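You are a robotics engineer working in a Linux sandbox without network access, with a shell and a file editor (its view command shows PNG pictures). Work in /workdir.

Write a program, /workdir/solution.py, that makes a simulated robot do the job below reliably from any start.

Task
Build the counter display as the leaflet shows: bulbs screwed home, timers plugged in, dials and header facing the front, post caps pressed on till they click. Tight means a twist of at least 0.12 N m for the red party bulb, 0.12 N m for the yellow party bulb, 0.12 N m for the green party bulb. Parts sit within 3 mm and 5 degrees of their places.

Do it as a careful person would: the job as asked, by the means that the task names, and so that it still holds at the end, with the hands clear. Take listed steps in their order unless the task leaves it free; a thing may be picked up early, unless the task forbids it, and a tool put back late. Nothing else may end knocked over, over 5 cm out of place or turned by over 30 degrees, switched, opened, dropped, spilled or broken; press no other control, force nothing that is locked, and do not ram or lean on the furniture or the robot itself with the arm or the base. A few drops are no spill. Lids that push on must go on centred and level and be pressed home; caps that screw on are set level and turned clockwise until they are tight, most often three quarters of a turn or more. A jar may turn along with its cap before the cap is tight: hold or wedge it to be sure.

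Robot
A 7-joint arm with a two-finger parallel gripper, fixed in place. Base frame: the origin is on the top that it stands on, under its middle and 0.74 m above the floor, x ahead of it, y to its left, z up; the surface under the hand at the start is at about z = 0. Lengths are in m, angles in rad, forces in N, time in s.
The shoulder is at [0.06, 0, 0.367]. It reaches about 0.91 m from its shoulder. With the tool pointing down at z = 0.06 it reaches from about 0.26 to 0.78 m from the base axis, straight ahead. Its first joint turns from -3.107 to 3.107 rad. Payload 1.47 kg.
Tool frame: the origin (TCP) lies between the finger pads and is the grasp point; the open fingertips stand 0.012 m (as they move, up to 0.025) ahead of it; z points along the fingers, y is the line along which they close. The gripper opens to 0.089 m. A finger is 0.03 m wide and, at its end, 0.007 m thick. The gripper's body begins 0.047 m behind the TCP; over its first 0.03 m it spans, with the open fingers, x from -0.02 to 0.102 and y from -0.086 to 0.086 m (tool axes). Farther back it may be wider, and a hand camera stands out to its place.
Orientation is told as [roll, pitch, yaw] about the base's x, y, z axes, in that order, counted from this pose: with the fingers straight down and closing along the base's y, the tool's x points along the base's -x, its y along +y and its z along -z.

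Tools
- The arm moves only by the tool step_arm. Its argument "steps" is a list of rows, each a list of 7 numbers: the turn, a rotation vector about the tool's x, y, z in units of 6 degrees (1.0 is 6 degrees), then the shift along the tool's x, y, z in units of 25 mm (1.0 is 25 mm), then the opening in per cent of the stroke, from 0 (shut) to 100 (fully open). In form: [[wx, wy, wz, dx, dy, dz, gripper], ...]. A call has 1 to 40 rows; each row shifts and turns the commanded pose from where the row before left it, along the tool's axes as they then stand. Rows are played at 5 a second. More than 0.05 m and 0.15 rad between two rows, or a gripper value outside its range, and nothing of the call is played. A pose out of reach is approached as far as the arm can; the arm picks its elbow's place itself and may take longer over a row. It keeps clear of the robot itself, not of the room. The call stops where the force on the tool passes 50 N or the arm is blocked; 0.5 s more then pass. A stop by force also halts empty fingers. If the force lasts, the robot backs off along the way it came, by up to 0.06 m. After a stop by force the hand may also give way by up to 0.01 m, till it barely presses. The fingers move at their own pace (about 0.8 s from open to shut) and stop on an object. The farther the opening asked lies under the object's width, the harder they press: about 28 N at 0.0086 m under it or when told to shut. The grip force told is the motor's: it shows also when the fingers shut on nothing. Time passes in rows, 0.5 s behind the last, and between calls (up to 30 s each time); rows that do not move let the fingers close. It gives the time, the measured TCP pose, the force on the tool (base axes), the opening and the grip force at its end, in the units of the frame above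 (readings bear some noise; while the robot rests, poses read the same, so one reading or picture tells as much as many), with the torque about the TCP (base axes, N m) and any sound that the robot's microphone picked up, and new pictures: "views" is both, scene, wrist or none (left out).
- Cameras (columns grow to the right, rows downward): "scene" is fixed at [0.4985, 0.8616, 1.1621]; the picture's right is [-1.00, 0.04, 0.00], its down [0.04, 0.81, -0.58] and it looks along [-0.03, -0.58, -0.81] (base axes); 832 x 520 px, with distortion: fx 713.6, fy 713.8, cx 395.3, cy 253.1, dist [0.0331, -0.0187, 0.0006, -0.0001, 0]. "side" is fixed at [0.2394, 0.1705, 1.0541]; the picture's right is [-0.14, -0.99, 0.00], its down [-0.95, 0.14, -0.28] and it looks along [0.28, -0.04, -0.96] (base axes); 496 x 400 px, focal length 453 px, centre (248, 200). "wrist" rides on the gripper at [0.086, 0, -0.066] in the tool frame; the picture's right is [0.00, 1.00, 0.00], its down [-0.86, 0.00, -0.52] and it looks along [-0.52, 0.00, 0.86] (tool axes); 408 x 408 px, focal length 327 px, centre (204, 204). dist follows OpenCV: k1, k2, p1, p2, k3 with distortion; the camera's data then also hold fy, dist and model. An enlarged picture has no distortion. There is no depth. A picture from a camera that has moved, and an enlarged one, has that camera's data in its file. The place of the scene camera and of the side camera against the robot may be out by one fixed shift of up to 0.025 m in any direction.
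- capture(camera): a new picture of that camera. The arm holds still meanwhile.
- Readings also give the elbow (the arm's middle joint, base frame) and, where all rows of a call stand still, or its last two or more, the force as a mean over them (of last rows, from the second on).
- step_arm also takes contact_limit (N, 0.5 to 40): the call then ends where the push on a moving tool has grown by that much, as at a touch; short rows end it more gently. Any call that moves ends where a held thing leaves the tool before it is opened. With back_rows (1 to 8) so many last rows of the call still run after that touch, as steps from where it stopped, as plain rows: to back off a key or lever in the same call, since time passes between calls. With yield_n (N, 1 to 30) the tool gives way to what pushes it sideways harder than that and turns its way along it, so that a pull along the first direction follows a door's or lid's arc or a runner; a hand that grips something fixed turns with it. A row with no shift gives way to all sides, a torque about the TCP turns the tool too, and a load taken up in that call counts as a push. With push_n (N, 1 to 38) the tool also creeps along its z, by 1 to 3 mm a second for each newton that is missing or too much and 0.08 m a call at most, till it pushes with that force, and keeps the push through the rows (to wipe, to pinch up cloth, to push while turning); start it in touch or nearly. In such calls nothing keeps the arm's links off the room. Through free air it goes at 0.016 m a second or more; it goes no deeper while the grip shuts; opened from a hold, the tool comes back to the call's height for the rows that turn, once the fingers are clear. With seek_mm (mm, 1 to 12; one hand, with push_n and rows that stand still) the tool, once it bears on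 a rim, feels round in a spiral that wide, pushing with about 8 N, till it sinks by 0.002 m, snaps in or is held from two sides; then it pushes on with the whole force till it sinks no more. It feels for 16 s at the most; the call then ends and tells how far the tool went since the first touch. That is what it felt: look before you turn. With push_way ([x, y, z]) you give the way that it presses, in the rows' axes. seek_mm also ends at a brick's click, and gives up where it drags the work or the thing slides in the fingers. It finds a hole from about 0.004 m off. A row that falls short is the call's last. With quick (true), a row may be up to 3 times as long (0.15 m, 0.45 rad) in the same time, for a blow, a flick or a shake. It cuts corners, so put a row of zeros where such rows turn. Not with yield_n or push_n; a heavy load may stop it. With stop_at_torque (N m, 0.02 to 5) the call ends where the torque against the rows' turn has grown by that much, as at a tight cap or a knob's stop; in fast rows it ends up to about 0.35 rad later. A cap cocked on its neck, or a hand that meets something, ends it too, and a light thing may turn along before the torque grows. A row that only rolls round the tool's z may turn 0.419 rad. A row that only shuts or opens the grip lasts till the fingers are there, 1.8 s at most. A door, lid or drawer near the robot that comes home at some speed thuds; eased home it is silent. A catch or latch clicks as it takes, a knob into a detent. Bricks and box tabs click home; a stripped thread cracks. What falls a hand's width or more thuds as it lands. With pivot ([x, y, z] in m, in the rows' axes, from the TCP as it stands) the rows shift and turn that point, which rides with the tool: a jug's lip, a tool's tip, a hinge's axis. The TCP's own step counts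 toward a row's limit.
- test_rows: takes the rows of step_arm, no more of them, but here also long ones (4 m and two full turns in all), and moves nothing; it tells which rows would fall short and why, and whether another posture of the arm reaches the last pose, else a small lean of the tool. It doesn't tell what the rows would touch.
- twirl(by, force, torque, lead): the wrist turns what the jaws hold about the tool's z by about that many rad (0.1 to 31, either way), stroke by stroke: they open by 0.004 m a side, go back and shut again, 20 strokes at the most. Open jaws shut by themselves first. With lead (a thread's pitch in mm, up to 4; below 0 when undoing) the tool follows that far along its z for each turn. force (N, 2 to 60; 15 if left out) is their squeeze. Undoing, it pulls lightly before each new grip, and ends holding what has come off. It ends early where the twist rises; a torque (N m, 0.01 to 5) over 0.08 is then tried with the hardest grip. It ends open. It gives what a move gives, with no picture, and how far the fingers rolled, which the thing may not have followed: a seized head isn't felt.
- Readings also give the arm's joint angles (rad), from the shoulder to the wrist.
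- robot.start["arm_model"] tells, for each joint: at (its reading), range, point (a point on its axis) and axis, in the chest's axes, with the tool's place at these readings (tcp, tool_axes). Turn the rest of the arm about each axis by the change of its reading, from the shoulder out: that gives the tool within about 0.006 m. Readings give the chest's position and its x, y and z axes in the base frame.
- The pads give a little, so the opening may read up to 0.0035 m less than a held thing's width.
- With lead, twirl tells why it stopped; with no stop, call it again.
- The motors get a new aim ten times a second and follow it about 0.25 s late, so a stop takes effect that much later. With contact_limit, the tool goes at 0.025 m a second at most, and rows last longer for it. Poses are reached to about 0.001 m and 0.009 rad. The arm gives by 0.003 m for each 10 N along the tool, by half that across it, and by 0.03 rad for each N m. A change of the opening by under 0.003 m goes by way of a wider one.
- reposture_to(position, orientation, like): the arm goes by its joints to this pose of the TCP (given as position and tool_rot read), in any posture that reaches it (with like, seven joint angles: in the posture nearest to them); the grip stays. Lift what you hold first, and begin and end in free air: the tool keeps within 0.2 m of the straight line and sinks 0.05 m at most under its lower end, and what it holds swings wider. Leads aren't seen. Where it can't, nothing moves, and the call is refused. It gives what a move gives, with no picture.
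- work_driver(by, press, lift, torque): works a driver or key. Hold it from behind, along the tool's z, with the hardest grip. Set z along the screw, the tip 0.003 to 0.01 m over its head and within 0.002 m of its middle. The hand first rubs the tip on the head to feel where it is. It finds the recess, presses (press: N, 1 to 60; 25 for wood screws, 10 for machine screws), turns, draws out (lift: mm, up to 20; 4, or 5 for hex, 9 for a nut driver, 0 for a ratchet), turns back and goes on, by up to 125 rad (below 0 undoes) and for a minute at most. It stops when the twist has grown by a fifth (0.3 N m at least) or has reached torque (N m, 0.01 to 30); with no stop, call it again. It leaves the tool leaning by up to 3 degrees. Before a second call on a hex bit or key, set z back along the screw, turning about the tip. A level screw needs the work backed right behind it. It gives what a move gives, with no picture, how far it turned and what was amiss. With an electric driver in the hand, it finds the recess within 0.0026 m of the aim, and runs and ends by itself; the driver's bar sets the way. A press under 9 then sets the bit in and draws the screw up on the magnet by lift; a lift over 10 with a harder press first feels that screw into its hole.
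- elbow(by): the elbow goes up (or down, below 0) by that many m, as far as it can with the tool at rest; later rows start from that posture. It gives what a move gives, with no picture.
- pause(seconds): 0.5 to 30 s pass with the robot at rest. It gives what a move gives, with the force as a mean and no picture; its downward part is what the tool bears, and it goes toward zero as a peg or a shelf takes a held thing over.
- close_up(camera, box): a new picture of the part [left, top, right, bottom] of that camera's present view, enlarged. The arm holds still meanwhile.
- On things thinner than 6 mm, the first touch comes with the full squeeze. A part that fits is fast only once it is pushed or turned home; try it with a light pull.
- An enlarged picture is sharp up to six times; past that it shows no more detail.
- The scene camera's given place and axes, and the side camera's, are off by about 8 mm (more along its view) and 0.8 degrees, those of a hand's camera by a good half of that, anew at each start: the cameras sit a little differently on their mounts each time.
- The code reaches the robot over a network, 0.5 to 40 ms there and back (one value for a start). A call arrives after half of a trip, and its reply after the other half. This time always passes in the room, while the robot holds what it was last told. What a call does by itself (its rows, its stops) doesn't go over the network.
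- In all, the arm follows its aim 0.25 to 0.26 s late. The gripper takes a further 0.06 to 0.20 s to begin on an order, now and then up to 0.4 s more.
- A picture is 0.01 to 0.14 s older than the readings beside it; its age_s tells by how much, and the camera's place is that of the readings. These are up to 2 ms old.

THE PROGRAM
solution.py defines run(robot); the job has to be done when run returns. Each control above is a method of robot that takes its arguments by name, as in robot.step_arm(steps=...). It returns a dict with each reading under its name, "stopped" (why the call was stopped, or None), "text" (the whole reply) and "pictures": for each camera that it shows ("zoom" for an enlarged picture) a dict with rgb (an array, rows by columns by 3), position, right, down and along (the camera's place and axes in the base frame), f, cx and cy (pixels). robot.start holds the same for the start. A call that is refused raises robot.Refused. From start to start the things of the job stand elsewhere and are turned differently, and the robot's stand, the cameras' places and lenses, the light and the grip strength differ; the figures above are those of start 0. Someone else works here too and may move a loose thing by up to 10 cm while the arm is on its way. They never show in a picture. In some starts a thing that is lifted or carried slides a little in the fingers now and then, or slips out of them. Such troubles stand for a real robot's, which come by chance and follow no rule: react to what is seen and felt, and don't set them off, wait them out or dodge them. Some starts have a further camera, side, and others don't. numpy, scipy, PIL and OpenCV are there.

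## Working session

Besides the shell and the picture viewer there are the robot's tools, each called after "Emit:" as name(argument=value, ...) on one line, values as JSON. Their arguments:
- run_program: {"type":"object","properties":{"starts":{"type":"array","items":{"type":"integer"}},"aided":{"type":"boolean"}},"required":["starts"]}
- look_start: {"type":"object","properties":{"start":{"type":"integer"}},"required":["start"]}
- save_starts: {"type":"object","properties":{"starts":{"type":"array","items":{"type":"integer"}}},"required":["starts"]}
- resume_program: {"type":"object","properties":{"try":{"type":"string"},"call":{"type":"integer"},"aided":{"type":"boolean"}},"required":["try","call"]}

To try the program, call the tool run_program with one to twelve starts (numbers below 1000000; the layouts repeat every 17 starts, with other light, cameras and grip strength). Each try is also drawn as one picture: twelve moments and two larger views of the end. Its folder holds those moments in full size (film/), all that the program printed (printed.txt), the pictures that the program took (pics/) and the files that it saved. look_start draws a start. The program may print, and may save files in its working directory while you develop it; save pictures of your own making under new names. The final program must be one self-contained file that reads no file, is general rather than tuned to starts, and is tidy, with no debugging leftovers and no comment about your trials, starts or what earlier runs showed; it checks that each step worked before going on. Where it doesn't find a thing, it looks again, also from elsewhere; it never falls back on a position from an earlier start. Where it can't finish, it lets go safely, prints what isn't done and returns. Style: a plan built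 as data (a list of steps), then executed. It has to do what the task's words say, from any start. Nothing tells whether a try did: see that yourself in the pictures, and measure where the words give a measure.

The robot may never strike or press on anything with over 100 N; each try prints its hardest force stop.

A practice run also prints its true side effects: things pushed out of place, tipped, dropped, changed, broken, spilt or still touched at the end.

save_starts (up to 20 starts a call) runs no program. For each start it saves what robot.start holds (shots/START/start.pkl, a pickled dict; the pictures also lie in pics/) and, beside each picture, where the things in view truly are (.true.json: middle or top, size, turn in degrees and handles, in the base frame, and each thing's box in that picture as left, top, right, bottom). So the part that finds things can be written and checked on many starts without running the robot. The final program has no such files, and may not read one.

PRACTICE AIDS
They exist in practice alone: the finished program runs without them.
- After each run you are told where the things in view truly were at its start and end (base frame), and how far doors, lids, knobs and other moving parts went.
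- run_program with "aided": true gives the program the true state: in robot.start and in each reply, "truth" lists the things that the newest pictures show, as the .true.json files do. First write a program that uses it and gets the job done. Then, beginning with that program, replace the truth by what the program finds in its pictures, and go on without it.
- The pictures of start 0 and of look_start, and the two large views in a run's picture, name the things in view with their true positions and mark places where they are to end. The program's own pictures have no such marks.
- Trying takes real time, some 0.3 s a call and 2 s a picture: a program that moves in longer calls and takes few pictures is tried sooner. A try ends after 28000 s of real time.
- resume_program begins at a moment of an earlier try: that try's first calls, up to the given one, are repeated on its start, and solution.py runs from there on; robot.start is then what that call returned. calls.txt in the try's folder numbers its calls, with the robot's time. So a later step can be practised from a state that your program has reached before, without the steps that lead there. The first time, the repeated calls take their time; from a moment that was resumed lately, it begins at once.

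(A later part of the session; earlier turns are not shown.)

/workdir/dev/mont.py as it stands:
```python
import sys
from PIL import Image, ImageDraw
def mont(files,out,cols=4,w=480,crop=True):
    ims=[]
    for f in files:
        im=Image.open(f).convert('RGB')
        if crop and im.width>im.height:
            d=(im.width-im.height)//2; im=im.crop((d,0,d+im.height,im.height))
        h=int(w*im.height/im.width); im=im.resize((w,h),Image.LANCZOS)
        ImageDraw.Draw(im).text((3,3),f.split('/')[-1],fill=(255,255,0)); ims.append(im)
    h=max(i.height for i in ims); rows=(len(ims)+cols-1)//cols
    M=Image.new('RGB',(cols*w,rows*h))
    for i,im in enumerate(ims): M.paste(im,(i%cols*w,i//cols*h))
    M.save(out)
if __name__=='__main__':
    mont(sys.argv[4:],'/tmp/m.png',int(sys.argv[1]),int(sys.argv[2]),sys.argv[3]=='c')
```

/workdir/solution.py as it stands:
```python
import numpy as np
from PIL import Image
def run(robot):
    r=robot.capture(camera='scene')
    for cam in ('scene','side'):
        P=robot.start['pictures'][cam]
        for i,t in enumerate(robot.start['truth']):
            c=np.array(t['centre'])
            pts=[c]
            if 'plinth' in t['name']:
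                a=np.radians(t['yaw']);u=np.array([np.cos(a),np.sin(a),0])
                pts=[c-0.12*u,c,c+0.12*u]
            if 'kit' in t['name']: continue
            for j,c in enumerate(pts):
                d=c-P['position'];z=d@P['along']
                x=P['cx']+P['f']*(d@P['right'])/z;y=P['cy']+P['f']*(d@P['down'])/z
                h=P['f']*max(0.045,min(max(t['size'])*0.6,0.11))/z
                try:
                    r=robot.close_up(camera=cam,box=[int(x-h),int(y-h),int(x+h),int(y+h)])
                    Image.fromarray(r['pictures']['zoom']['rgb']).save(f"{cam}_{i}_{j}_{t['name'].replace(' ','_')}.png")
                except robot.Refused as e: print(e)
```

View /tmp/m.png

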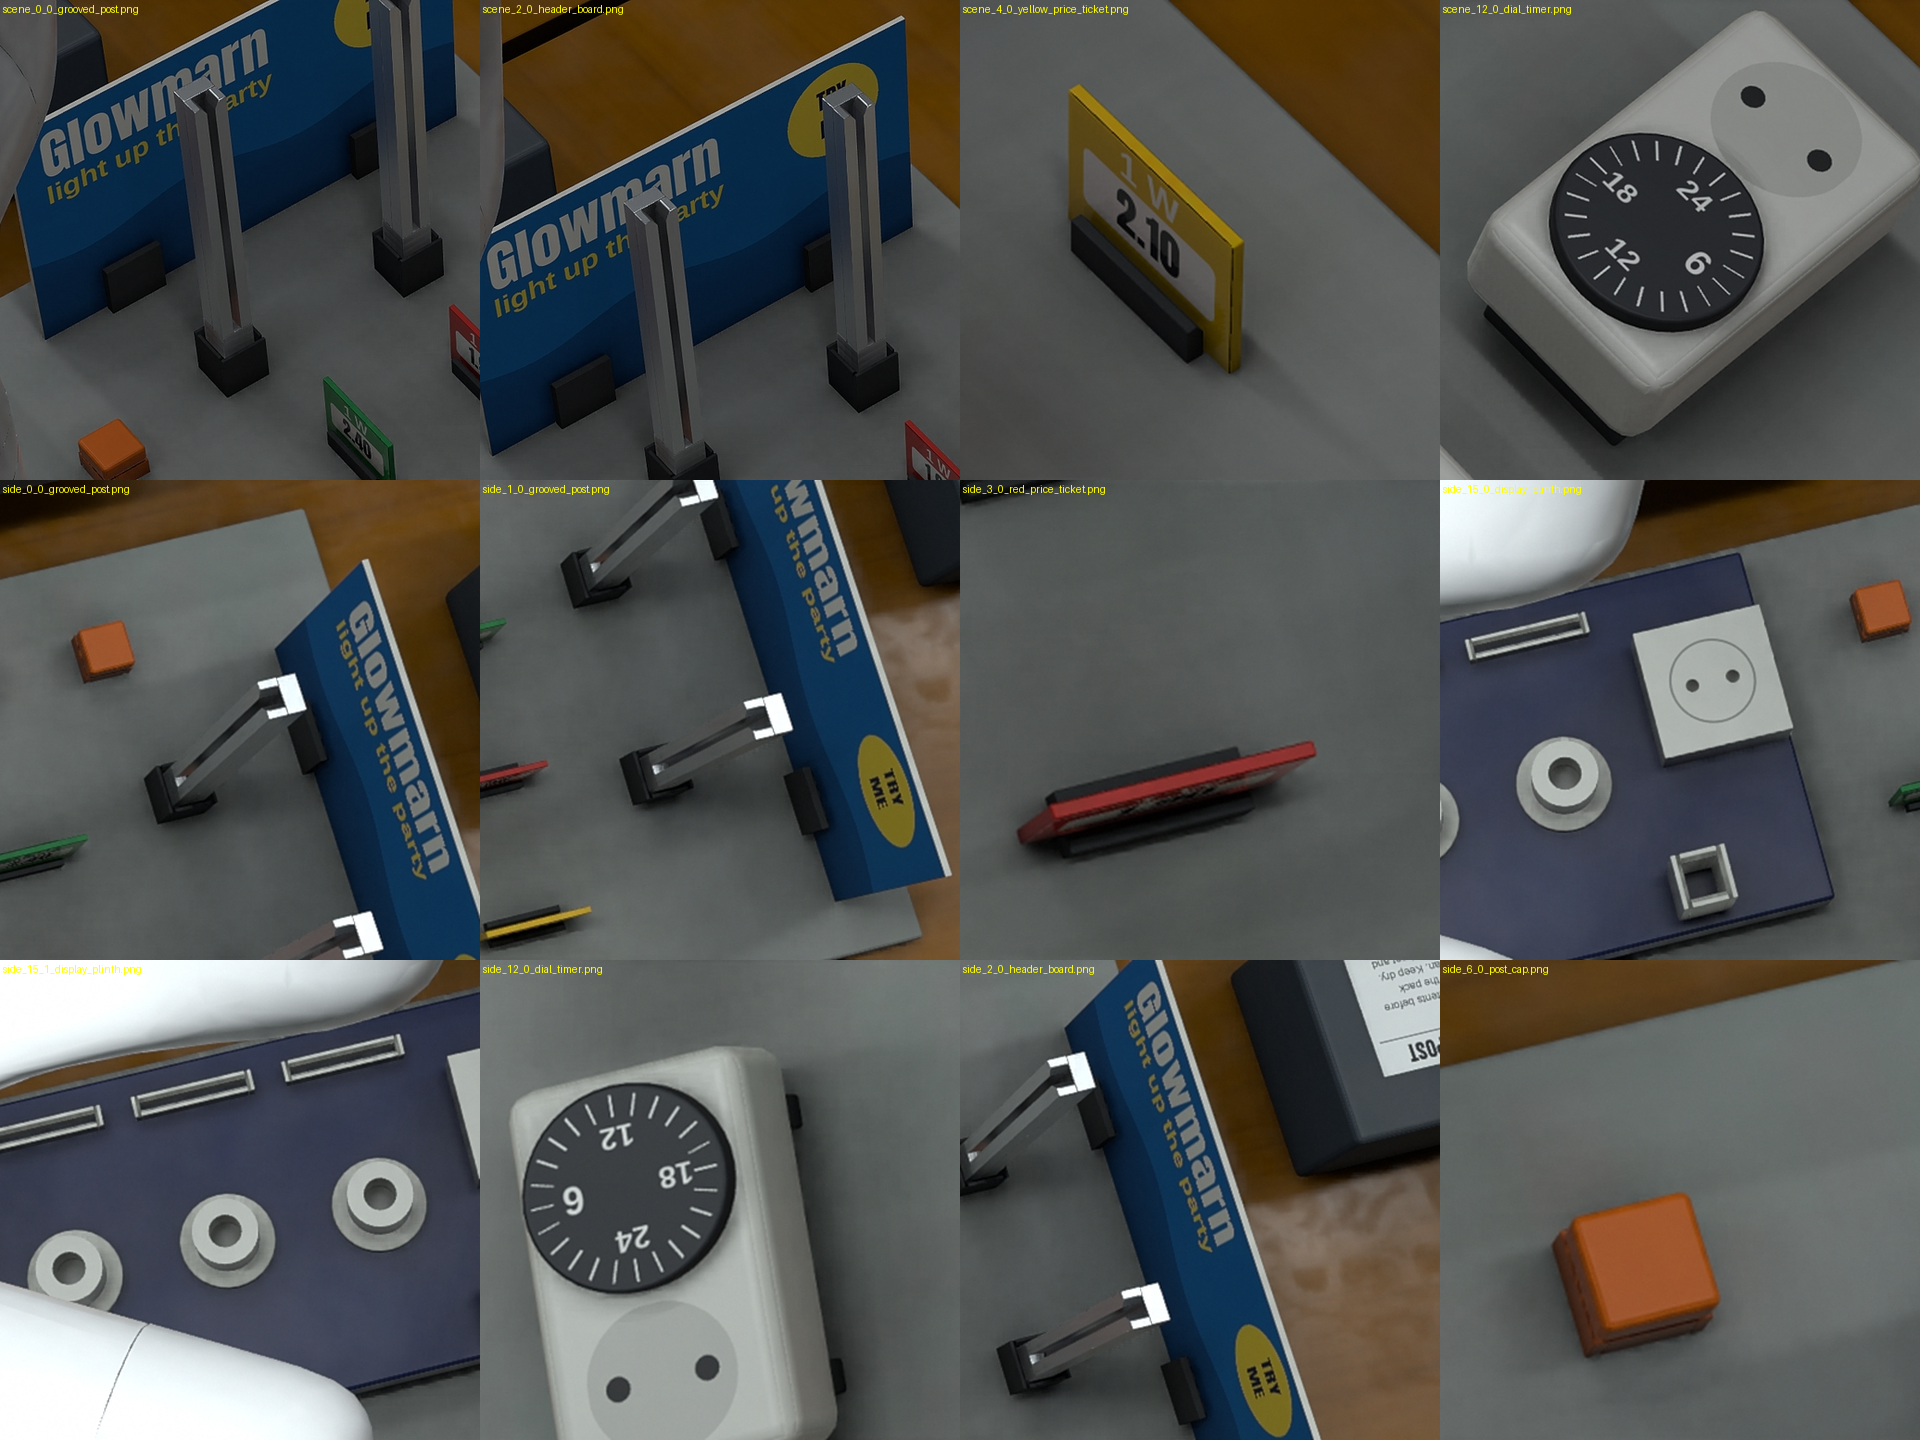

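```bash
cd /workdir; python3 - <<'E'
import pickle,numpy as np
for s in range(17):
    st=pickle.load(open(f'shots/{s}/start.pkl','rb'))
    m=st['arm_model'];P=np.array(m['point'])
    print(s,st['chest position'],np.linalg.norm(np.diff(np.vstack([P,m['tcp']]),axis=0),axis=1).round(4),(np.array(m['tcp'])+st['chest position']-st['position']).round(4),st['finger_gap'],st['pictures']['wrist']['f'],st['pictures']['wrist']['cx'],(st['pictures']['wrist']['position']-st['position']).round(4),st['pictures']['wrist']['along'],st['pictures']['wrist']['right'])
E
cat > dev/lib0.py <<'E'
import numpy as np, pickle
from PIL import Image
from scipy.spatial.transform import Rotation as Rot
R0=np.diag([-1.,1.,-1.])
def rot_of(rpy): return Rot.from_euler('xyz',rpy).as_matrix()@R0
def rpy_of(R): return Rot.from_matrix(R@R0).as_euler('xyz')
def rv(v): return Rot.from_rotvec(v).as_matrix()
def Rz(a): return rv([0,0,a])
class A:
    def __init__(s,robot):
        s.r=robot; s.take(robot.start); s.grip=100
    def take(s,r):
        if 'position' in r:
            s.p=np.array(r['position']); s.R=rot_of(r['tool_rot']); s.q=np.array(r['joint angles']); s.last=r
        return r
    def rows(s,p,R,step=0.04,turn=0.13,grip=None,p0=None,Ra=None):
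        p0=s.p if p0 is None else p0; Ra=s.R if Ra is None else Ra
        w=Rot.from_matrix(Ra.T@R).as_rotvec(); d=np.array(p)-p0
        n=max(1,int(np.ceil(max(np.linalg.norm(d)/step,np.linalg.norm(w)/turn))))
        out=[]
        for i in range(n):
            Rc=Ra@rv(w*i/n)
            out.append([*(w/n/np.radians(6)),*(Rc.T@d/n/0.025),s.grip if grip is None else grip])
        return [[float(x) for x in r] for r in out]
    def go(s,p,R=None,step=0.04,turn=0.13,**k):
        R=s.R if R is None else R
        rows=s.rows(p,R,step,turn)
        for i in range(0,len(rows),40):
            r=s.take(s.r.step_arm(steps=rows[i:i+40],**k))
            if r['stopped']: print('STOP',r['stopped']); break
        return r
    def err(s,p,R): return ((s.p-p)*1000).round(1),np.degrees(Rot.from_matrix(s.R@R.T).as_rotvec()).round(2)
    def hand(s,g,n=1):
        s.grip=g; return s.take(s.r.step_arm(steps=[[0,0,0,0,0,0,g]]*n))
    def zoom(s,cam,c,half,name,P=None):
        P=P or s.r.start['pictures'][cam]
        d=np.array(c)-P['position'];z=d@P['along']
        x=P['cx']+P['f']*(d@P['right'])/z;y=P['cy']+P['f']*(d@P['down'])/z;h=P['f']*half/z
        H,W=P['rgb'].shape[:2]
        try:
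            r=s.r.close_up(camera=cam,box=[int(max(0,x-h)),int(max(0,y-h)),int(min(W,x+h)),int(min(H,y+h))])
        except s.r.Refused as e: print(name,e); return
        z=r['pictures']['zoom']
        Image.fromarray(z['rgb']).save(name+'.png'); pickle.dump((z,s.p,s.R),open(name+'.pkl','wb'))
E
cat dev/lib0.py - > solution.py <<'E'
def run(robot):
    a=A(robot)
    p=np.array([0.38,0.2,0.25])
    for i,(yaw,g) in enumerate([(0,100),(90,100),(0,0),(90,0),(-45,50),(-135,50)]):
        R=Rz(np.radians(yaw))@R0
        a.hand(g)
        r=a.go(p,R); print(a.err(p,R),a.q,r['finger_gap'],r['grasp_force'])
        r=a.go(p,R); print('  ',a.err(p,R))
        r=a.take(robot.pause(seconds=1)); print('  ',a.err(p,R),r['force'],r['ft_torque'])
        a.zoom('scene',p+[0,0,0.08],0.16,f'g{i}')
    print(r['text'])
    a.go(p,R0)
    for tgt in ([0.2,0.1,0.06],[0.196,0.0,0.06],[0.21,0.05,0.06],[0.236,0.0,0.07],[0.26,0,0.06],[0.786,0.296,0.13]):
      for yaw in (0,90,179):
        w=Rot.from_matrix(a.R.T@Rz(np.radians(yaw))@R0).as_rotvec()
        R=Rz(np.radians(yaw))@R0
        up=np.array([tgt[0],tgt[1],0.25])
        rows=a.rows(p,R,1,4)+a.rows(up,R,1,4,p0=p,Ra=R)+a.rows(tgt,R,1,4,p0=up,Ra=R)
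        r=robot.test_rows(steps=rows); print(tgt,yaw,{k:v for k,v in r.items() if k not in('truth','pictures')})
E
```

```text
0 [0.0001, -0.0001, 0.367] [0.     0.2931 0.0525 0.3512 0.     0.1232 0.1498] [0.0002 0.     0.    ] 0.0886 327.1 204.0 [-0.0862  0.0006  0.0669] [ 0.5158 -0.     -0.8567] [-0.e+00  1.e+00 -1.e-04]
1 [-0.0, -0.0, 0.3671] [0.     0.293  0.0524 0.3512 0.     0.1232 0.1498] [0.     0.0001 0.0001] 0.0889 327.1 204.0 [-0.0862 -0.0003  0.0668] [ 5.177e-01  7.000e-04 -8.556e-01] [3.e-04 1.e+00 1.e-03]
2 [0.0, -0.0001, 0.367] [0.     0.293  0.0525 0.3512 0.     0.1232 0.1498] [ 0.     -0.0002  0.0001] 0.0886 327.1 204.0 [-0.0865 -0.0004  0.0668] [ 0.5158  0.0012 -0.8567] [-1.3e-03  1.0e+00  6.0e-04]
3 [0.0002, 0.0002, 0.367] [0.     0.2931 0.0525 0.3511 0.     0.1232 0.1498] [0.0005 0.0003 0.0001] 0.0886 327.1 204.0 [-0.0861 -0.0004  0.0671] [ 5.165e-01 -4.000e-04 -8.563e-01] [ 3.e-04  1.e+00 -3.e-04]
4 [0.0002, 0.0001, 0.3668] [0.     0.293  0.0525 0.3511 0.     0.1232 0.1498] [ 0.0003 -0.0002 -0.0003] 0.0889 327.1 204.0 [-0.0863 -0.0008  0.0668] [ 0.5168  0.0015 -0.8561] [-0.0013  1.      0.001 ]
5 [0.0001, 0.0003, 0.3671] [0.     0.293  0.0526 0.3511 0.     0.1233 0.1498] [0.0001 0.0002 0.0003] 0.089 327.1 204.0 [-0.0863 -0.0008  0.0668] [ 0.5183 -0.001  -0.8552] [ 1.7e-03  1.0e+00 -1.0e-04]
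6 [-0.0, 0.0001, 0.3669] [0.     0.2931 0.0525 0.3511 0.     0.1232 0.1498] [0.     0.0001 0.    ] 0.0886 327.1 204.0 [-0.087   0.      0.0667] [ 5.169e-01 -5.000e-04 -8.560e-01] [ 1.e-04  1.e+00 -6.e-04]
7 [-0.0, -0.0001, 0.3671] [0.     0.2931 0.0524 0.3511 0.     0.1232 0.1498] [ 0.0001 -0.0004  0.0002] 0.0888 327.1 204.0 [-0.0856 -0.0005  0.0669] [ 5.161e-01 -7.000e-04 -8.566e-01] [ 8.e-04  1.e+00 -4.e-04]
8 [-0.0001, -0.0, 0.3671] [0.     0.293  0.0525 0.3511 0.     0.1232 0.1498] [-0.0003 -0.0001  0.    ] 0.0893 327.1 204.0 [-0.0863 -0.0007  0.0668] [ 0.5168 -0.0015 -0.8561] [ 1.8e-03  1.0e+00 -7.0e-04]
9 [-0.0002, -0.0, 0.3672] [0.     0.293  0.0525 0.3511 0.     0.1233 0.1498] [-0.0003  0.      0.0001] 0.0887 327.1 204.0 [-0.086   0.      0.0668] [ 5.160e-01  1.000e-04 -8.565e-01] [0.0018 1.     0.0011]
10 [-0.0001, -0.0, 0.367] [0.     0.2931 0.0524 0.3512 0.     0.1232 0.1498] [-0.0001 -0.0001 -0.0001] 0.0889 327.1 204.0 [-0.086   0.0002  0.0669] [ 0.5164  0.0015 -0.8563] [3.e-04 1.e+00 2.e-03]
11 [-0.0001, 0.0001, 0.3671] [0.     0.293  0.0525 0.3512 0.     0.1232 0.1498] [-0.0002  0.0003  0.0001] 0.0889 327.1 204.0 [-0.086  -0.0004  0.067 ] [ 0.5173  0.     -0.8557] [1.4e-03 1.0e+00 9.0e-04]
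12 [-0.0001, 0.0, 0.3669] [0.     0.293  0.0525 0.3512 0.     0.1232 0.1498] [-0.0002 -0.0001 -0.0001] 0.0886 327.1 204.0 [-0.086   0.0001  0.0668] [ 0.5164  0.001  -0.8564] [8.0e-04 1.0e+00 1.6e-03]
13 [-0.0002, -0.0, 0.367] [0.     0.293  0.0525 0.3512 0.     0.1232 0.1497] [-0.0001 -0.0002  0.0001] 0.0885 327.1 204.0 [-0.0863 -0.0009  0.0671] [ 5.174e-01  3.000e-04 -8.557e-01] [-1.9e-03  1.0e+00 -8.0e-04]
14 [0.0002, 0.0, 0.3671] [0.     0.293  0.0525 0.3512 0.     0.1232 0.1498] [0.0003 0.0001 0.0002] 0.089 327.1 204.0 [-0.0863  0.0007  0.067 ] [ 5.187e-01  3.000e-04 -8.550e-01] [0.0013 1.     0.0012]
15 [-0.0, 0.0001, 0.367] [0.     0.2931 0.0524 0.3513 0.     0.1232 0.1498] [-0.0001  0.      0.    ] 0.0889 327.1 204.0 [-0.0866  0.0003  0.0669] [ 5.176e-01  1.000e-04 -8.557e-01] [-5.e-04  1.e+00 -2.e-04]
16 [-0.0, -0.0001, 0.367] [0.     0.2931 0.0525 0.3512 0.     0.1232 0.1498] [-0.0001  0.0001 -0.0001] 0.0886 327.1 204.0 [-0.0869 -0.0002  0.0668] [ 0.5168 -0.0013 -0.8561] [ 7.0e-04  1.0e+00 -1.2e-03]
```

Emit:
run_program(starts=[2])

```text
start 2: the program ran to its end; ended at 44 s after 49 calls; force stops 0; side effects: none; picture: runs/004_start2/film.png
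truly, at the start (base frame, m): grooved post middle [0.286, 0.445, 0.098], turned -90.0 degrees; grooved post middle [0.386, 0.445, 0.098], turned -90.0 degrees; header board middle [0.346, 0.515, 0.074], turned 0.0 degrees; red price ticket middle [0.371, 0.365, 0.027], turned -90.0 degrees; yellow price ticket middle [0.441, 0.365, 0.027], turned -90.0 degrees; green price ticket middle [0.301, 0.365, 0.027], turned -90.0 degrees; post cap middle [0.211, 0.43, 0.018], turned -90.0 degrees; post cap middle [0.206, 0.375, 0.018], turned 6.0 degrees; red party bulb middle [0.425, -0.144, 0.048], turned -33.0 degrees; yellow party bulb middle [0.236, -0.125, 0.048], turned -90.0 degrees; green party bulb middle [0.326, -0.125, 0.048], turned -90.0 degrees; dial timer middle [0.271, -0.24, 0.04], turned -90.0 degrees; dial timer middle [0.395, -0.255, 0.04], turned -45.0 degrees; display leaflet middle [0.596, 0.12, 0.133], turned -90.0 degrees; display kit board middle [0.326, 0.12, 0.019], turned -90.0 degrees; display plinth middle [0.256, 0.12, 0.04], turned -90.0 degrees
truly, at the end (base frame, m): grooved post middle [0.286, 0.445, 0.098], turned -90.0 degrees; grooved post middle [0.386, 0.445, 0.098], turned -90.0 degrees; header board middle [0.346, 0.515, 0.074], turned 0.0 degrees; red price ticket middle [0.371, 0.365, 0.027], turned -90.0 degrees; yellow price ticket middle [0.441, 0.365, 0.027], turned -90.0 degrees; green price ticket middle [0.301, 0.365, 0.027], turned -90.0 degrees; post cap middle [0.211, 0.43, 0.018], turned -90.0 degrees; post cap middle [0.206, 0.375, 0.018], turned 6.0 degrees; red party bulb middle [0.425, -0.144, 0.048], turned -33.0 degrees; yellow party bulb middle [0.236, -0.125, 0.048], turned -90.0 degrees; green party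 bulb middle [0.326, -0.125, 0.048], turned -90.0 degrees; dial timer middle [0.271, -0.24, 0.04], turned -90.0 degrees; dial timer middle [0.395, -0.255, 0.04], turned -45.0 degrees; display kit board middle [0.326, 0.12, 0.019], turned -90.0 degrees; display plinth middle [0.256, 0.12, 0.04], turned -90.0 degrees; display leaflet middle [0.596, 0.12, 0.133], turned -90.0 degrees
joint 2, 7 at its end (1 is at the shoulder); short by 0.002 m and 0.052 rad; another posture of the arm reaches the last pose)'}
[0.236, 0.0, 0.07] 179 {'stopped': None, 'text': 'would fall short: row 1, 2, 3 (row 1: joint 2, 7 at its end (1 is at the shoulder); short by 0.002 m and 1.606 rad; another posture of the arm reaches the last pose)', 'would fall short': 'row 1, 2, 3 (row 1: joint 2, 7 at its end (1 is at the shoulder); short by 0.002 m and 1.606 rad; another posture of the arm reaches the last pose)'}
[0.26, 0, 0.06] 0 {'stopped': None, 'text': 'every row is in reach', 'every row is in reach': ''}
[0.26, 0, 0.06] 90 {'stopped': None, 'text': 'would fall short: row 1, 2, 3 (row 1: joint 2, 7 at its end (1 is at the shoulder); short by 0.002 m and 0.052 rad; another posture of the arm reaches the last pose)', 'would fall short': 'row 1, 2, 3 (row 1: joint 2, 7 at its end (1 is at the shoulder); short by 0.002 m and 0.052 rad; another posture of the arm reaches the last pose)'}
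[0.26, 0, 0.06] 179 {'stopped': None, 'text': 'would fall short: row 1, 2, 3 (row 1: joint 2, 7 at its end (1 is at the shoulder); short by 0.002 m and 1.606 rad; another posture of the arm reaches the last pose)', 'would fall short': 'row 1, 2, 3 (row 1: joint 2, 7 at its end (1 is at the shoulder); short by 0.002 m and 1.606 rad; another posture of the arm reaches the last pose)'}
[0.786, 0.296, 0.13] 0 {'stopped': None, 'text': 'would fall short: row 2, 3 (row 2: the arm is stretched; short by 0.073 m and 0.0 rad; no clear posture reaches the last pose from here)', 'would fall short': 'row 2, 3 (row 2: the arm is stretched; short by 0.073 m and 0.0 rad; no clear posture reaches the last pose from here)'}
[0.786, 0.296, 0.13] 90 {'stopped': None, 'text': 'would fall short: row 1, 2, 3 (row 1: joint 2, 7 at its end (1 is at the shoulder); short by 0.002 m and 0.052 rad; no clear posture reaches the last pose from here)', 'would fall short': 'row 1, 2, 3 (row 1: joint 2, 7 at its end (1 is at the shoulder); short by 0.002 m and 0.052 rad; no clear posture reaches the last pose from here)'}
[0.786, 0.296, 0.13] 179 {'stopped': None, 'text': 'would fall short: row 1, 2, 3 (row 1: joint 2, 7 at its end (1 is at the shoulder); short by 0.002 m and 1.606 rad; no clear posture reaches the last pose from here)', 'would fall short': 'row 1, 2, 3 (row 1: joint 2, 7 at its end (1 is at the shoulder); short by 0.002 m and 1.606 rad; no clear posture reaches the last pose from here)'}
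```

```bash
cd /workdir/runs/004_start2; head -c 4200 printed.txt | cut -c1-250; python3 /workdir/dev/mont.py 3 600 c g?.png
```

```text
(array([-0.1, -0.6,  1.3]), array([-0.23,  0.  ,  0.  ])) [ 1.756 -0.499 -1.145  2.461 -0.555  0.983 -2.147] 0.0886 0.0
   (array([-0.4,  0.6,  0.1]), array([0., 0., 0.]))
   (array([-0.2,  0.5,  0.2]), array([0., 0., 0.])) [-0.7, -0.3, -0.3] [0.0, 0.0, -0.02]
(array([ 0. ,  0.6, -0.6]), array([ 0.3 ,  0.28, -3.6 ])) [ 2.496 -2.023 -0.981  2.346 -1.513  2.29  -3.067] 0.0886 0.0
   (array([-1.6,  1.4, -0.5]), array([ 0.12,  0.23, -3.6 ]))
   (array([-1.6,  1.3, -0.5]), array([ 0.12,  0.23, -3.6 ])) [0.1, -0.7, -0.4] [0.01, 0.0, -0.03]
(array([ 0.4, -0.1, -0.5]), array([-0.4 , -0.23,  0.11])) [ 2.285 -1.625 -1.171  2.36  -1.323  1.894 -1.614] 0.0 18.6
   (array([0.3, 0.3, 0.7]), array([ 0.11, -0.11,  0.17]))
   (array([0.4, 0.2, 0.6]), array([ 0.11, -0.11,  0.17])) [0.1, 0.1, 0.0] [-0.02, 0.01, 0.0]
(array([-1.1,  1.7,  1.3]), array([ 0.29,  0.11, -3.6 ])) [ 2.505 -2.021 -0.974  2.346 -1.511  2.295 -3.06 ] 0.0 18.7
   (array([-2.3,  1. ,  1.8]), array([ 0.11, -0.  , -3.08]))
   (array([-2.1,  1.5,  1.7]), array([ 0.11, -0.  , -3.08])) [0.1, 0.0, 0.3] [-0.02, 0.01, -0.01]
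(array([-0.3, -0.1, -0.4]), array([-0.28,  0.04, -0.21])) [ 2.255 -1.559 -1.192  2.363 -1.286  1.829 -0.838] 0.0447 0.0
   (array([-0.1, -0.3, -0.5]), array([ 0.12,  0.12, -0.09]))
   (array([-0.2, -0.3, -0.5]), array([ 0.12,  0.12, -0.09])) [0.1, 0.2, -0.5] [0.03, 0.03, 0.03]
(array([ 0. , -0.1, -0.4]), array([-0.16, -0.  ,  0.13])) [ 2.185 -1.386 -1.237  2.375 -1.203  1.663  0.679] 0.0447 0.1
   (array([ 0.2, -0.1,  0.7]), array([-0.08, -0.08,  0.24]))
   (array([ 0.2, -0.2,  0.6]), array([-0.16, -0.  ,  0.24])) [0.1, -0.1, -0.5] [-0.02, -0.03, 0.01]
time: 38.9
position: [0.3802, 0.1998, 0.2506]
tool_rot: [0.002, -0.002, -2.352]
force: [0.1, -0.1, -0.5]
mean force: [-0.01, -0.26, -0.1]
ft_torque: [-0.02, -0.03, 0.01]
finger_gap: 0.0447
grasp_force: 0.1
joint angles: [2.185, -1.386, -1.236, 2.374, -1.201, 1.665, 0.675]
elbow: [0.2643, -0.2055, 0.4412]
chest position: [0.0, -0.0001, 0.367]
chest axes: [[1.0, 0.0, 0.0], [0.0, 1.0, 0.0], [0.0, 0.0, 1.0]]
[0.2, 0.1, 0.06] 0 {'stopped': None, 'text': "would fall short: row 3 (row 3: the arm would meet the robot's body; short by 0.072 m and 0.0 rad; another posture of the arm reaches the last pose)", 'would fall short': "row 3 (row 3: the arm would meet
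[0.2, 0.1, 0.06] 90 {'stopped': None, 'text': 'would fall short: row 1, 3 (row 1: joint 2, 7 at its end (1 is at the shoulder); short by 0.002 m and 0.052 rad; no clear posture reaches the last pose from here; it does with the tool turned by [-0.192,
[0.2, 0.1, 0.06] 179 {'stopped': None, 'text': 'would fall short: row 1, 2, 3 (row 1: joint 2, 7 at its end (1 is at the shoulder); short by 0.002 m and 1.606 rad; another posture of the arm reaches the last pose)', 'would fall short': 'row 1, 2, 3 (
[0.196, 0.0, 0.06] 0 {'stopped': None, 'text': "would fall short: row 2, 3 (row 2: the arm would meet the robot's body; short by 0.052 m and 0.0 rad; no clear posture reaches the last pose from here; it does with the tool turned by [0.0, 0.524, 0.0] 
[0.196, 0.0, 0.06] 90 {'stopped': None, 'text': 'would fall short: row 1, 2, 3 (row 1: joint 2, 7 at its end (1 is at the shoulder); short by 0.002 m and 0.052 rad; no clear posture reaches the last pose from here; it does with the tool turned by [-0
```

View /tmp/m.png

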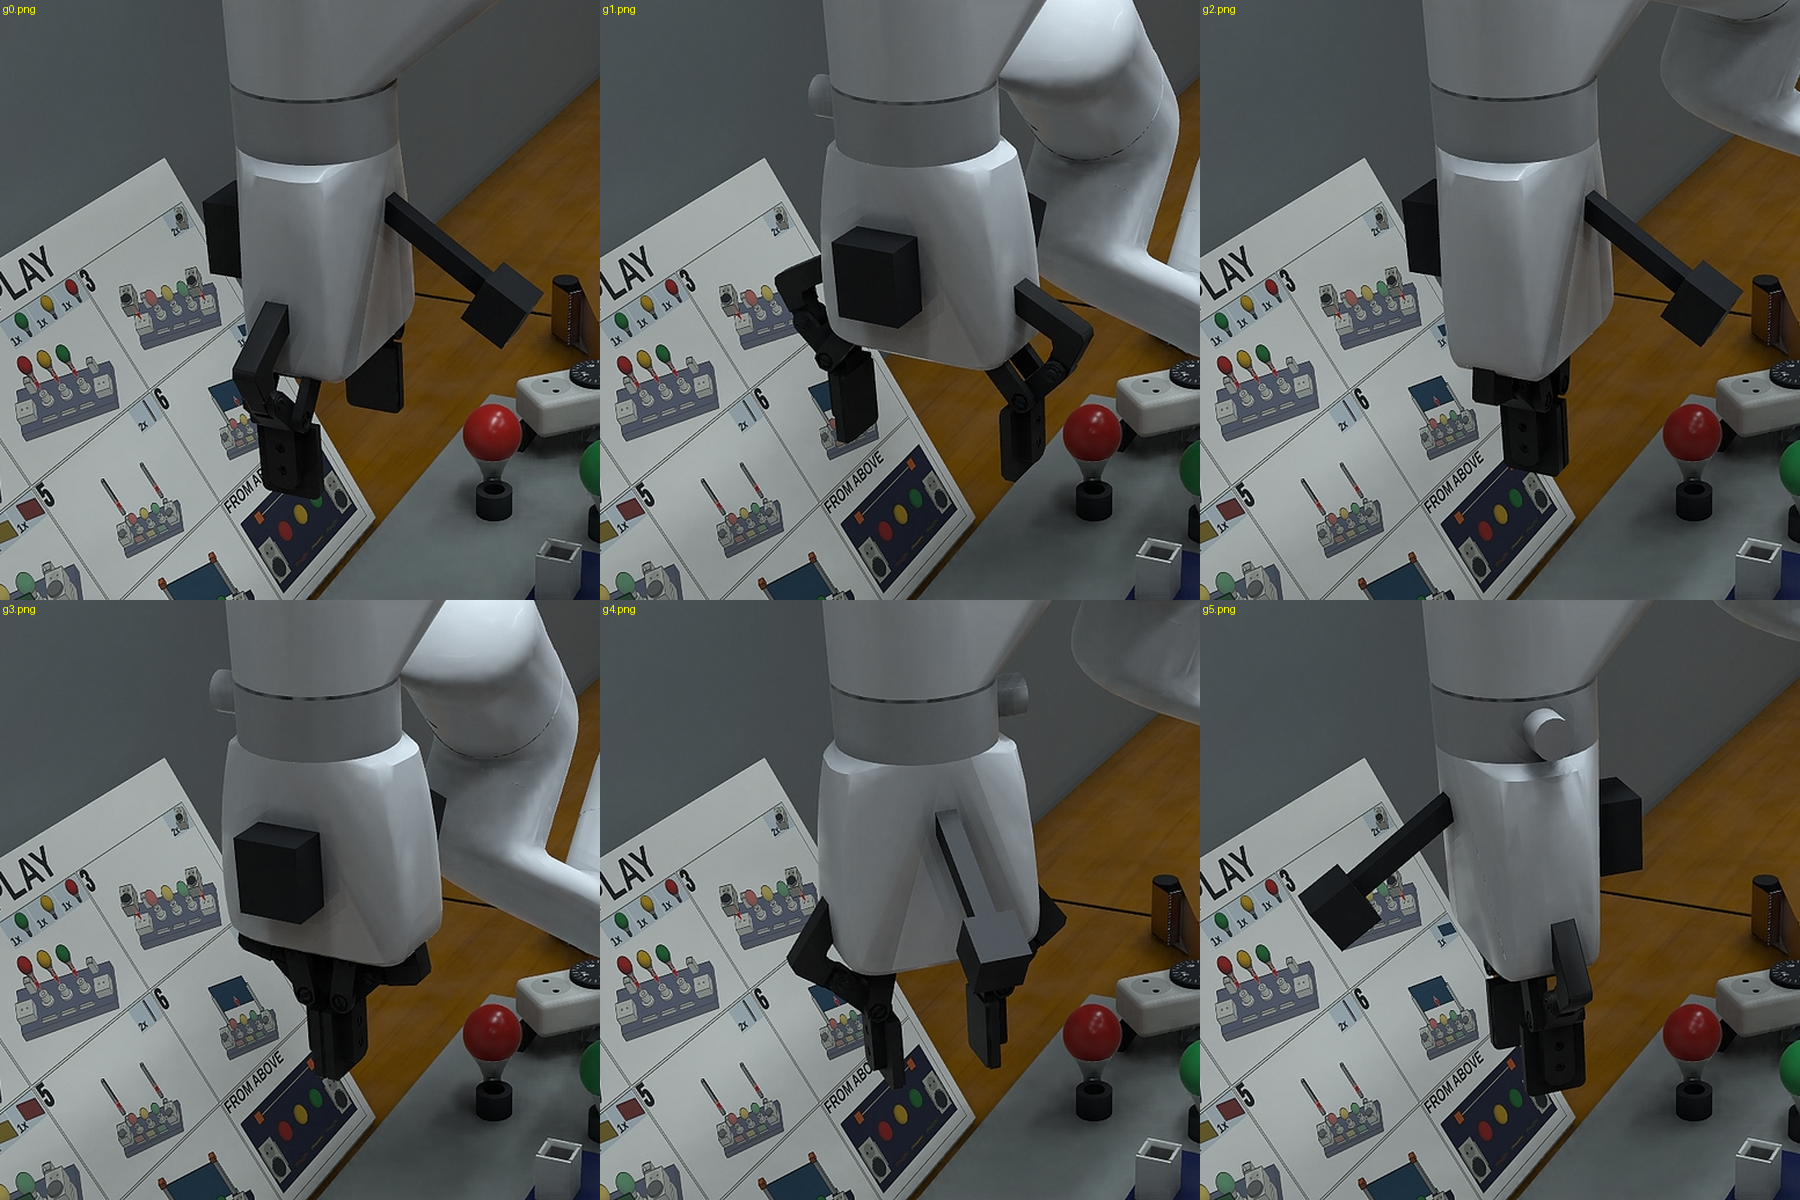

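```bash
cd /workdir; grep -a "^\[" runs/004_start2/printed.txt | sed "s/{'stopped': None, 'text'://; s/'would fall short':.*//" | cut -c1-330 | head -12; python3 - <<'E'
import pickle,numpy as np,cv2
from PIL import Image
# orthographic views of the stand at plate height
ims=[]
for s,cam in ((2,'scene'),(7,'scene'),(0,'scene'),(14,'scene')):
    st=pickle.load(open(f'shots/{s}/start.pkl','rb')); P=st['pictures'][cam]
    xs=np.linspace(0.3,-0.3,480); X,Y=np.meshgrid(xs,xs,indexing='ij')
    d=np.stack([X,Y,0*X+0.1],-1)-P['position']
    z=d@P['along'];x=d@P['right']/z;y=d@P['down']/z;r2=x*x+y*y;k=1+P['dist'][0]*r2+P['dist'][1]*r2*r2
    im=cv2.remap(P['rgb'],(P['cx']+P['f']*x*k).astype('f'),(P['cy']+P['f']*y*k).astype('f'),cv2.INTER_CUBIC)
    im=(255*(im/255.)**0.55).astype('uint8')
    for g in range(0,480,40): im[g,::4]=(255,255,0); im[::4,g]=(255,255,0)
    ims.append(im)
Image.fromarray(np.hstack(ims)).save('/tmp/m.png')
for s in range(17): print(pickle.load(open(f'shots/{s}/start.pkl','rb'))['joint angles'])
E
```

```text
[0.2, 0.1, 0.06] 0  "would fall short: row 3 (row 3: the arm would meet the robot's body; short by 0.072 m and 0.0 rad; another posture of the arm reaches the last pose)", 
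[0.2, 0.1, 0.06] 90  'would fall short: row 1, 3 (row 1: joint 2, 7 at its end (1 is at the shoulder); short by 0.002 m and 0.052 rad; no clear posture reaches the last pose from here; it does with the tool turned by [-0.192, 0.192, 0.0] rad about the base axes)', 
[0.2, 0.1, 0.06] 179  'would fall short: row 1, 2, 3 (row 1: joint 2, 7 at its end (1 is at the shoulder); short by 0.002 m and 1.606 rad; another posture of the arm reaches the last pose)', 
[0.196, 0.0, 0.06] 0  "would fall short: row 2, 3 (row 2: the arm would meet the robot's body; short by 0.052 m and 0.0 rad; no clear posture reaches the last pose from here; it does with the tool turned by [0.0, 0.524, 0.0] rad about the base axes)", 
[0.196, 0.0, 0.06] 90  'would fall short: row 1, 2, 3 (row 1: joint 2, 7 at its end (1 is at the shoulder); short by 0.002 m and 0.052 rad; no clear posture reaches the last pose from here; it does with the tool turned by [-0.367, 0.367, 0.0] rad about the base axes)', 
[0.196, 0.0, 0.06] 179  'would fall short: row 1, 2, 3 (row 1: joint 2, 7 at its end (1 is at the shoulder); short by 0.002 m and 1.606 rad; no clear posture reaches the last pose from here; it does with the tool turned by [-0.175, 0.192, 0.0] rad about the base axes)', 
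[0.21, 0.05, 0.06] 0  "would fall short: row 2, 3 (row 2: the arm would meet the robot's body; short by 0.011 m and 0.0 rad; no clear posture reaches the last pose from here; it does with the tool turned by [-0.192, 0.192, 0.0] rad about the base axes)", 
[0.21, 0.05, 0.06] 90  'would fall short: row 1, 2, 3 (row 1: joint 2, 7 at its end (1 is at the shoulder); short by 0.002 m and 0.052 rad; another posture of the arm reaches the last pose)', 
[0.21, 0.05, 0.06] 179  'would fall short: row 1, 2, 3 (row 1: joint 2, 7 at its end (1 is at the shoulder); short by 0.002 m and 1.606 rad; another posture of the arm reaches the last pose)', 
[0.236, 0.0, 0.07] 0  "would fall short: row 3 (row 3: the arm would meet the robot's body; short by 0.085 m and 0.0 rad; no clear posture reaches the last pose from here; it does with the tool turned by [-0.192, 0.192, 0.0] rad about the base axes)", 
[0.236, 0.0, 0.07] 90  'would fall short: row 1, 2, 3 (row 1: joint 2, 7 at its end (1 is at the shoulder); short by 0.002 m and 0.052 rad; another posture of the arm reaches the last pose)', 
[0.236, 0.0, 0.07] 179  'would fall short: row 1, 2, 3 (row 1: joint 2, 7 at its end (1 is at the shoulder); short by 0.002 m and 1.606 rad; another posture of the arm reaches the last pose)', 
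[-0.784, -0.44, 0.08, 2.637, 0.042, 0.942, 2.405]
[1.627, -0.744, -1.101, 2.135, -0.654, 1.436, -2.379]
[1.623, -0.628, -1.154, 2.239, -0.602, 1.251, -2.375]
[1.513, -0.18, 0.105, 2.119, 0.021, 1.203, -1.532]
[0.904, -0.274, -0.297, 2.213, -0.086, 1.192, -2.492]
[1.716, -0.548, -1.192, 2.14, -0.532, 1.269, -2.386]
[-1.681, -0.92, 1.236, 2.255, 0.869, 1.389, 2.299]
[-0.885, 0.106, 0.346, 2.087, -0.045, 0.955, 2.627]
[0.808, -0.48, 0.113, 2.566, 0.061, 1.054, -2.262]
[-1.037, -0.246, 0.642, 2.286, 0.168, 1.059, 2.649]
[0.761, -0.154, 0.11, 2.309, 0.021, 0.986, -2.283]
[1.51, -0.75, -1.166, 2.222, -0.7, 1.339, -2.48]
[1.536, -0.084, 0.117, 2.258, 0.012, 0.965, -1.496]
[0.85, -0.148, 0.103, 2.281, 0.017, 1.009, -2.199]
[0.553, 0.045, 0.126, 1.95, -0.007, 1.147, -2.461]
[1.089, -0.248, 0.103, 2.295, 0.028, 1.093, -1.965]
[0.759, -0.099, 0.122, 2.206, 0.014, 1.033, -2.267]
```

View /tmp/m.png

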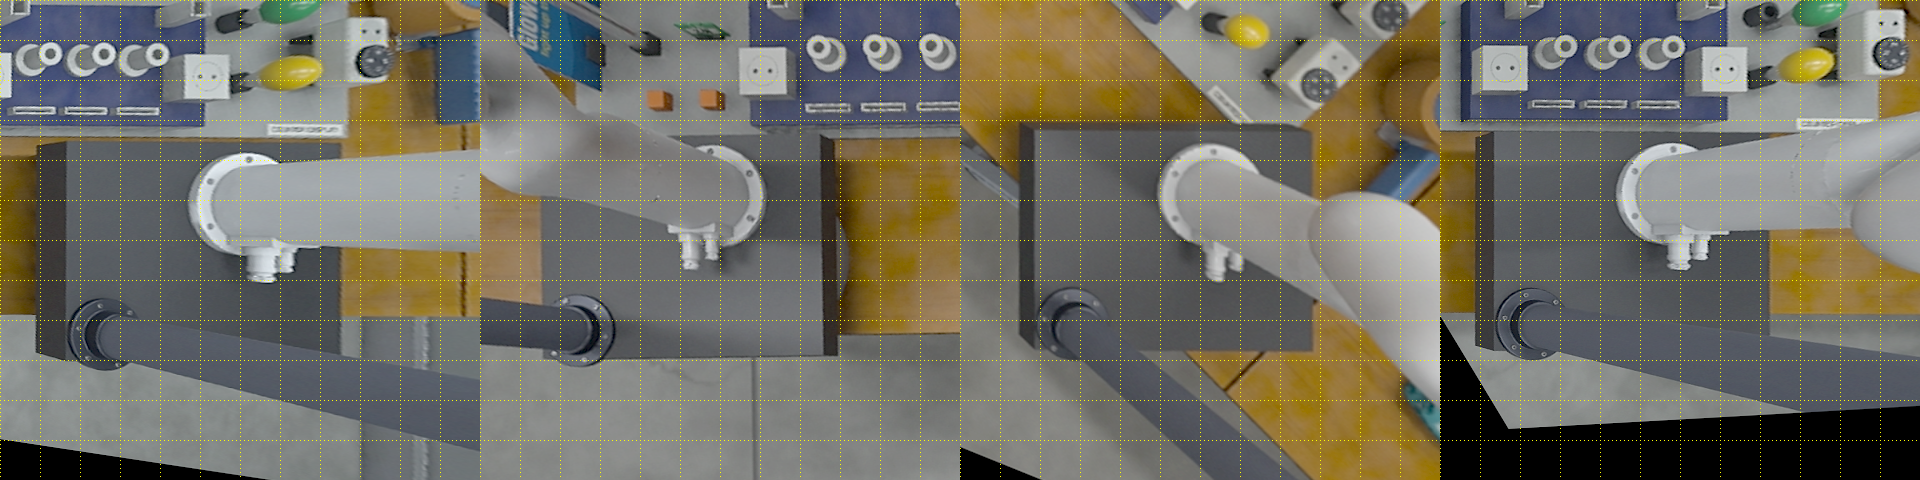

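```bash
cd /workdir; cat > dev/kin0.py <<'E'
def skew(a): return np.array([[0,-a[2],a[1]],[a[2],0,-a[0]],[-a[1],a[0],0]])
class Kin:
    def __init__(s,start):
        m=start['arm_model']; o=np.array(start['chest position'])
        s.at=np.array(m['at']); s.lo,s.hi=np.array(m['range']).T
        s.pt=np.array(m['point'])+o; s.ax=np.array(m['axis']); s.ax/=np.linalg.norm(s.ax,axis=1)[:,None]
        s.tcp=np.array(m['tcp'])+o; s.Rt=np.array(m['tool_axes']).T
        s.K=[skew(a) for a in s.ax]; s.K2=[k@k for k in s.K]
    def fk(s,q):
        R=np.eye(3);t=np.zeros(3);P=np.zeros((7,3));A_=np.zeros((7,3))
        for i in range(7):
            P[i]=R@s.pt[i]+t;A_[i]=R@s.ax[i];d=q[i]-s.at[i]
            R=R@(np.eye(3)+np.sin(d)*s.K[i]+(1-np.cos(d))*s.K2[i]); t=P[i]-R@s.pt[i]
        return R@s.tcp+t,R@s.Rt,P,A_
    def ik(s,p,R,q3=0.0):
        az=np.arctan2(p[1],p[0]-0.06); yaw=np.arctan2(-R[1,0],-R[0,0])
        q=np.array([az,0,q3,2.0,0,1.1,(az-yaw)%(2*np.pi)-np.pi]); idx=[0,1,3,4,5,6]
        for it in range(60):
            pp,RR,P,A_=s.fk(q); e=np.r_[p-pp,0.3*Rot.from_matrix(R@RR.T).as_rotvec()]
            if np.linalg.norm(e)<1e-5: q[6]=(q[6]+np.pi)%(2*np.pi)-np.pi; return q
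            J=np.vstack([np.cross(A_,pp-P).T,0.3*A_.T])[:,idx]
            d=J.T@np.linalg.solve(J@J.T+1e-5*np.eye(6),e); q[idx]+=d*min(1,0.4/np.abs(d).max())
        return None
def kit(robot):
    t=[t for t in robot.start['truth'] if 'plinth' in t['name']][0]
    return np.array([*t['centre'][:2],0]),Rz(np.radians(t['yaw']))
CAM=np.array([0.0863,0,-0.0669]); ALONG=np.array([-0.5168,0,0.8561])
def view_pose(target,dist,az,tilt):
    """camera side of the tool towards azimuth az; tilt: camera's angle from vertical"""
    R=Rz(az+np.pi)@R0@rv([0,np.radians(31.1-tilt),0])
    return np.array(target)-R@(CAM+ALONG*dist),R
def repost(a,k,p,R):
    q=k.ik(p,R)
    if q is None or (q<k.lo).any() or (q>k.hi).any(): print('noik',p,q); return False
    try: r=a.take(a.r.reposture_to(position=p.tolist(),orientation=rpy_of(R).tolist(),like=q.tolist()))
    except a.r.Refused as e: print('refused',p.round(3),q.round(2),e); return False
    print('t',r['time'],'err',*a.err(p,R),'dq',(a.q-q).round(2),r['stopped']); return True
def shot(a,name,box=None):
    r=a.r.capture(camera='wrist') if box is None else a.r.close_up(camera='wrist',box=box)
    z=r['pictures']['wrist' if box is None else 'zoom']
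    Image.fromarray(z['rgb']).save(name+'.png'); pickle.dump((z,a.p,a.R),open(name+'.pkl','wb')); return z
E
cat dev/lib0.py dev/kin0.py - > solution.py <<'E'
def run(robot):
    a=A(robot);k=Kin(robot.start);o,Rk=kit(robot); ky=np.arctan2(Rk[1,0],Rk[0,0])
    a.go(a.p*[1,1,0]+[0,0,0.33])
    n=0
    for tgt,dist,az,tilt in [((0,0,.05),.36,90,5),((0,0,.05),.36,0,20),((0,0,.05),.36,180,10),
                             ((-.11,0,.05),.24,90,5),((-.11,0,.05),.24,0,31),((-.11,0,.05),.24,200,20),((-.11,0,.05),.24,100,31),
                             ((0,-.03,.05),.22,90,31),((0,-.03,.05),.22,170,31),((0,-.03,.05),.22,0,10),
                             ((.11,0,.05),.24,90,5),((.11,0,.05),.24,180,31),((.11,0,.05),.24,0,20),((.11,0,.05),.24,90,31),
                             ((.36,.145,.05),.22,90,5),((.36,.145,.05),.22,180,40),((.36,.145,.05),.22,40,35),
                             ((.245,.07,.05),.22,180,50)]:
        p,R=view_pose(o+Rk@tgt,dist,ky+np.radians(az),tilt)
        if repost(a,k,p,R):
            a.take(robot.pause(seconds=0.5))
            shot(a,f'v{n:02d}')
            for j,b in enumerate(([0,0,204,204],[204,0,408,204],[0,204,204,408],[204,204,408,408]) if n in(3,4,10,11) else ([102,102,306,306],)): shot(a,f'v{n:02d}z{j}',b)
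        n+=1
    a.go(a.p*[1,1,0]+[0,0,0.33])
    for tgt,dist,az,tilt in [((-.24,-.045,.02),.2,0,31),((-.24,-.045,.02),.2,0,5),((-.24,-.045,.02),.26,60,45),((-.24,-.045,.02),.3,200,35),((-.245,.045,.03),.3,30,20),
                             ((-.325,.03,.186),.2,0,25),((-.325,.03,.12),.3,20,50)]:
        p,R=view_pose(o+Rk@tgt,dist,ky+np.radians(az),tilt)
        if repost(a,k,p,R):
            a.take(robot.pause(seconds=0.5))
            shot(a,f'v{n:02d}'); shot(a,f'v{n:02d}z0',[164,164,244,244])
        n+=1
E
```

```text
(no output)
```

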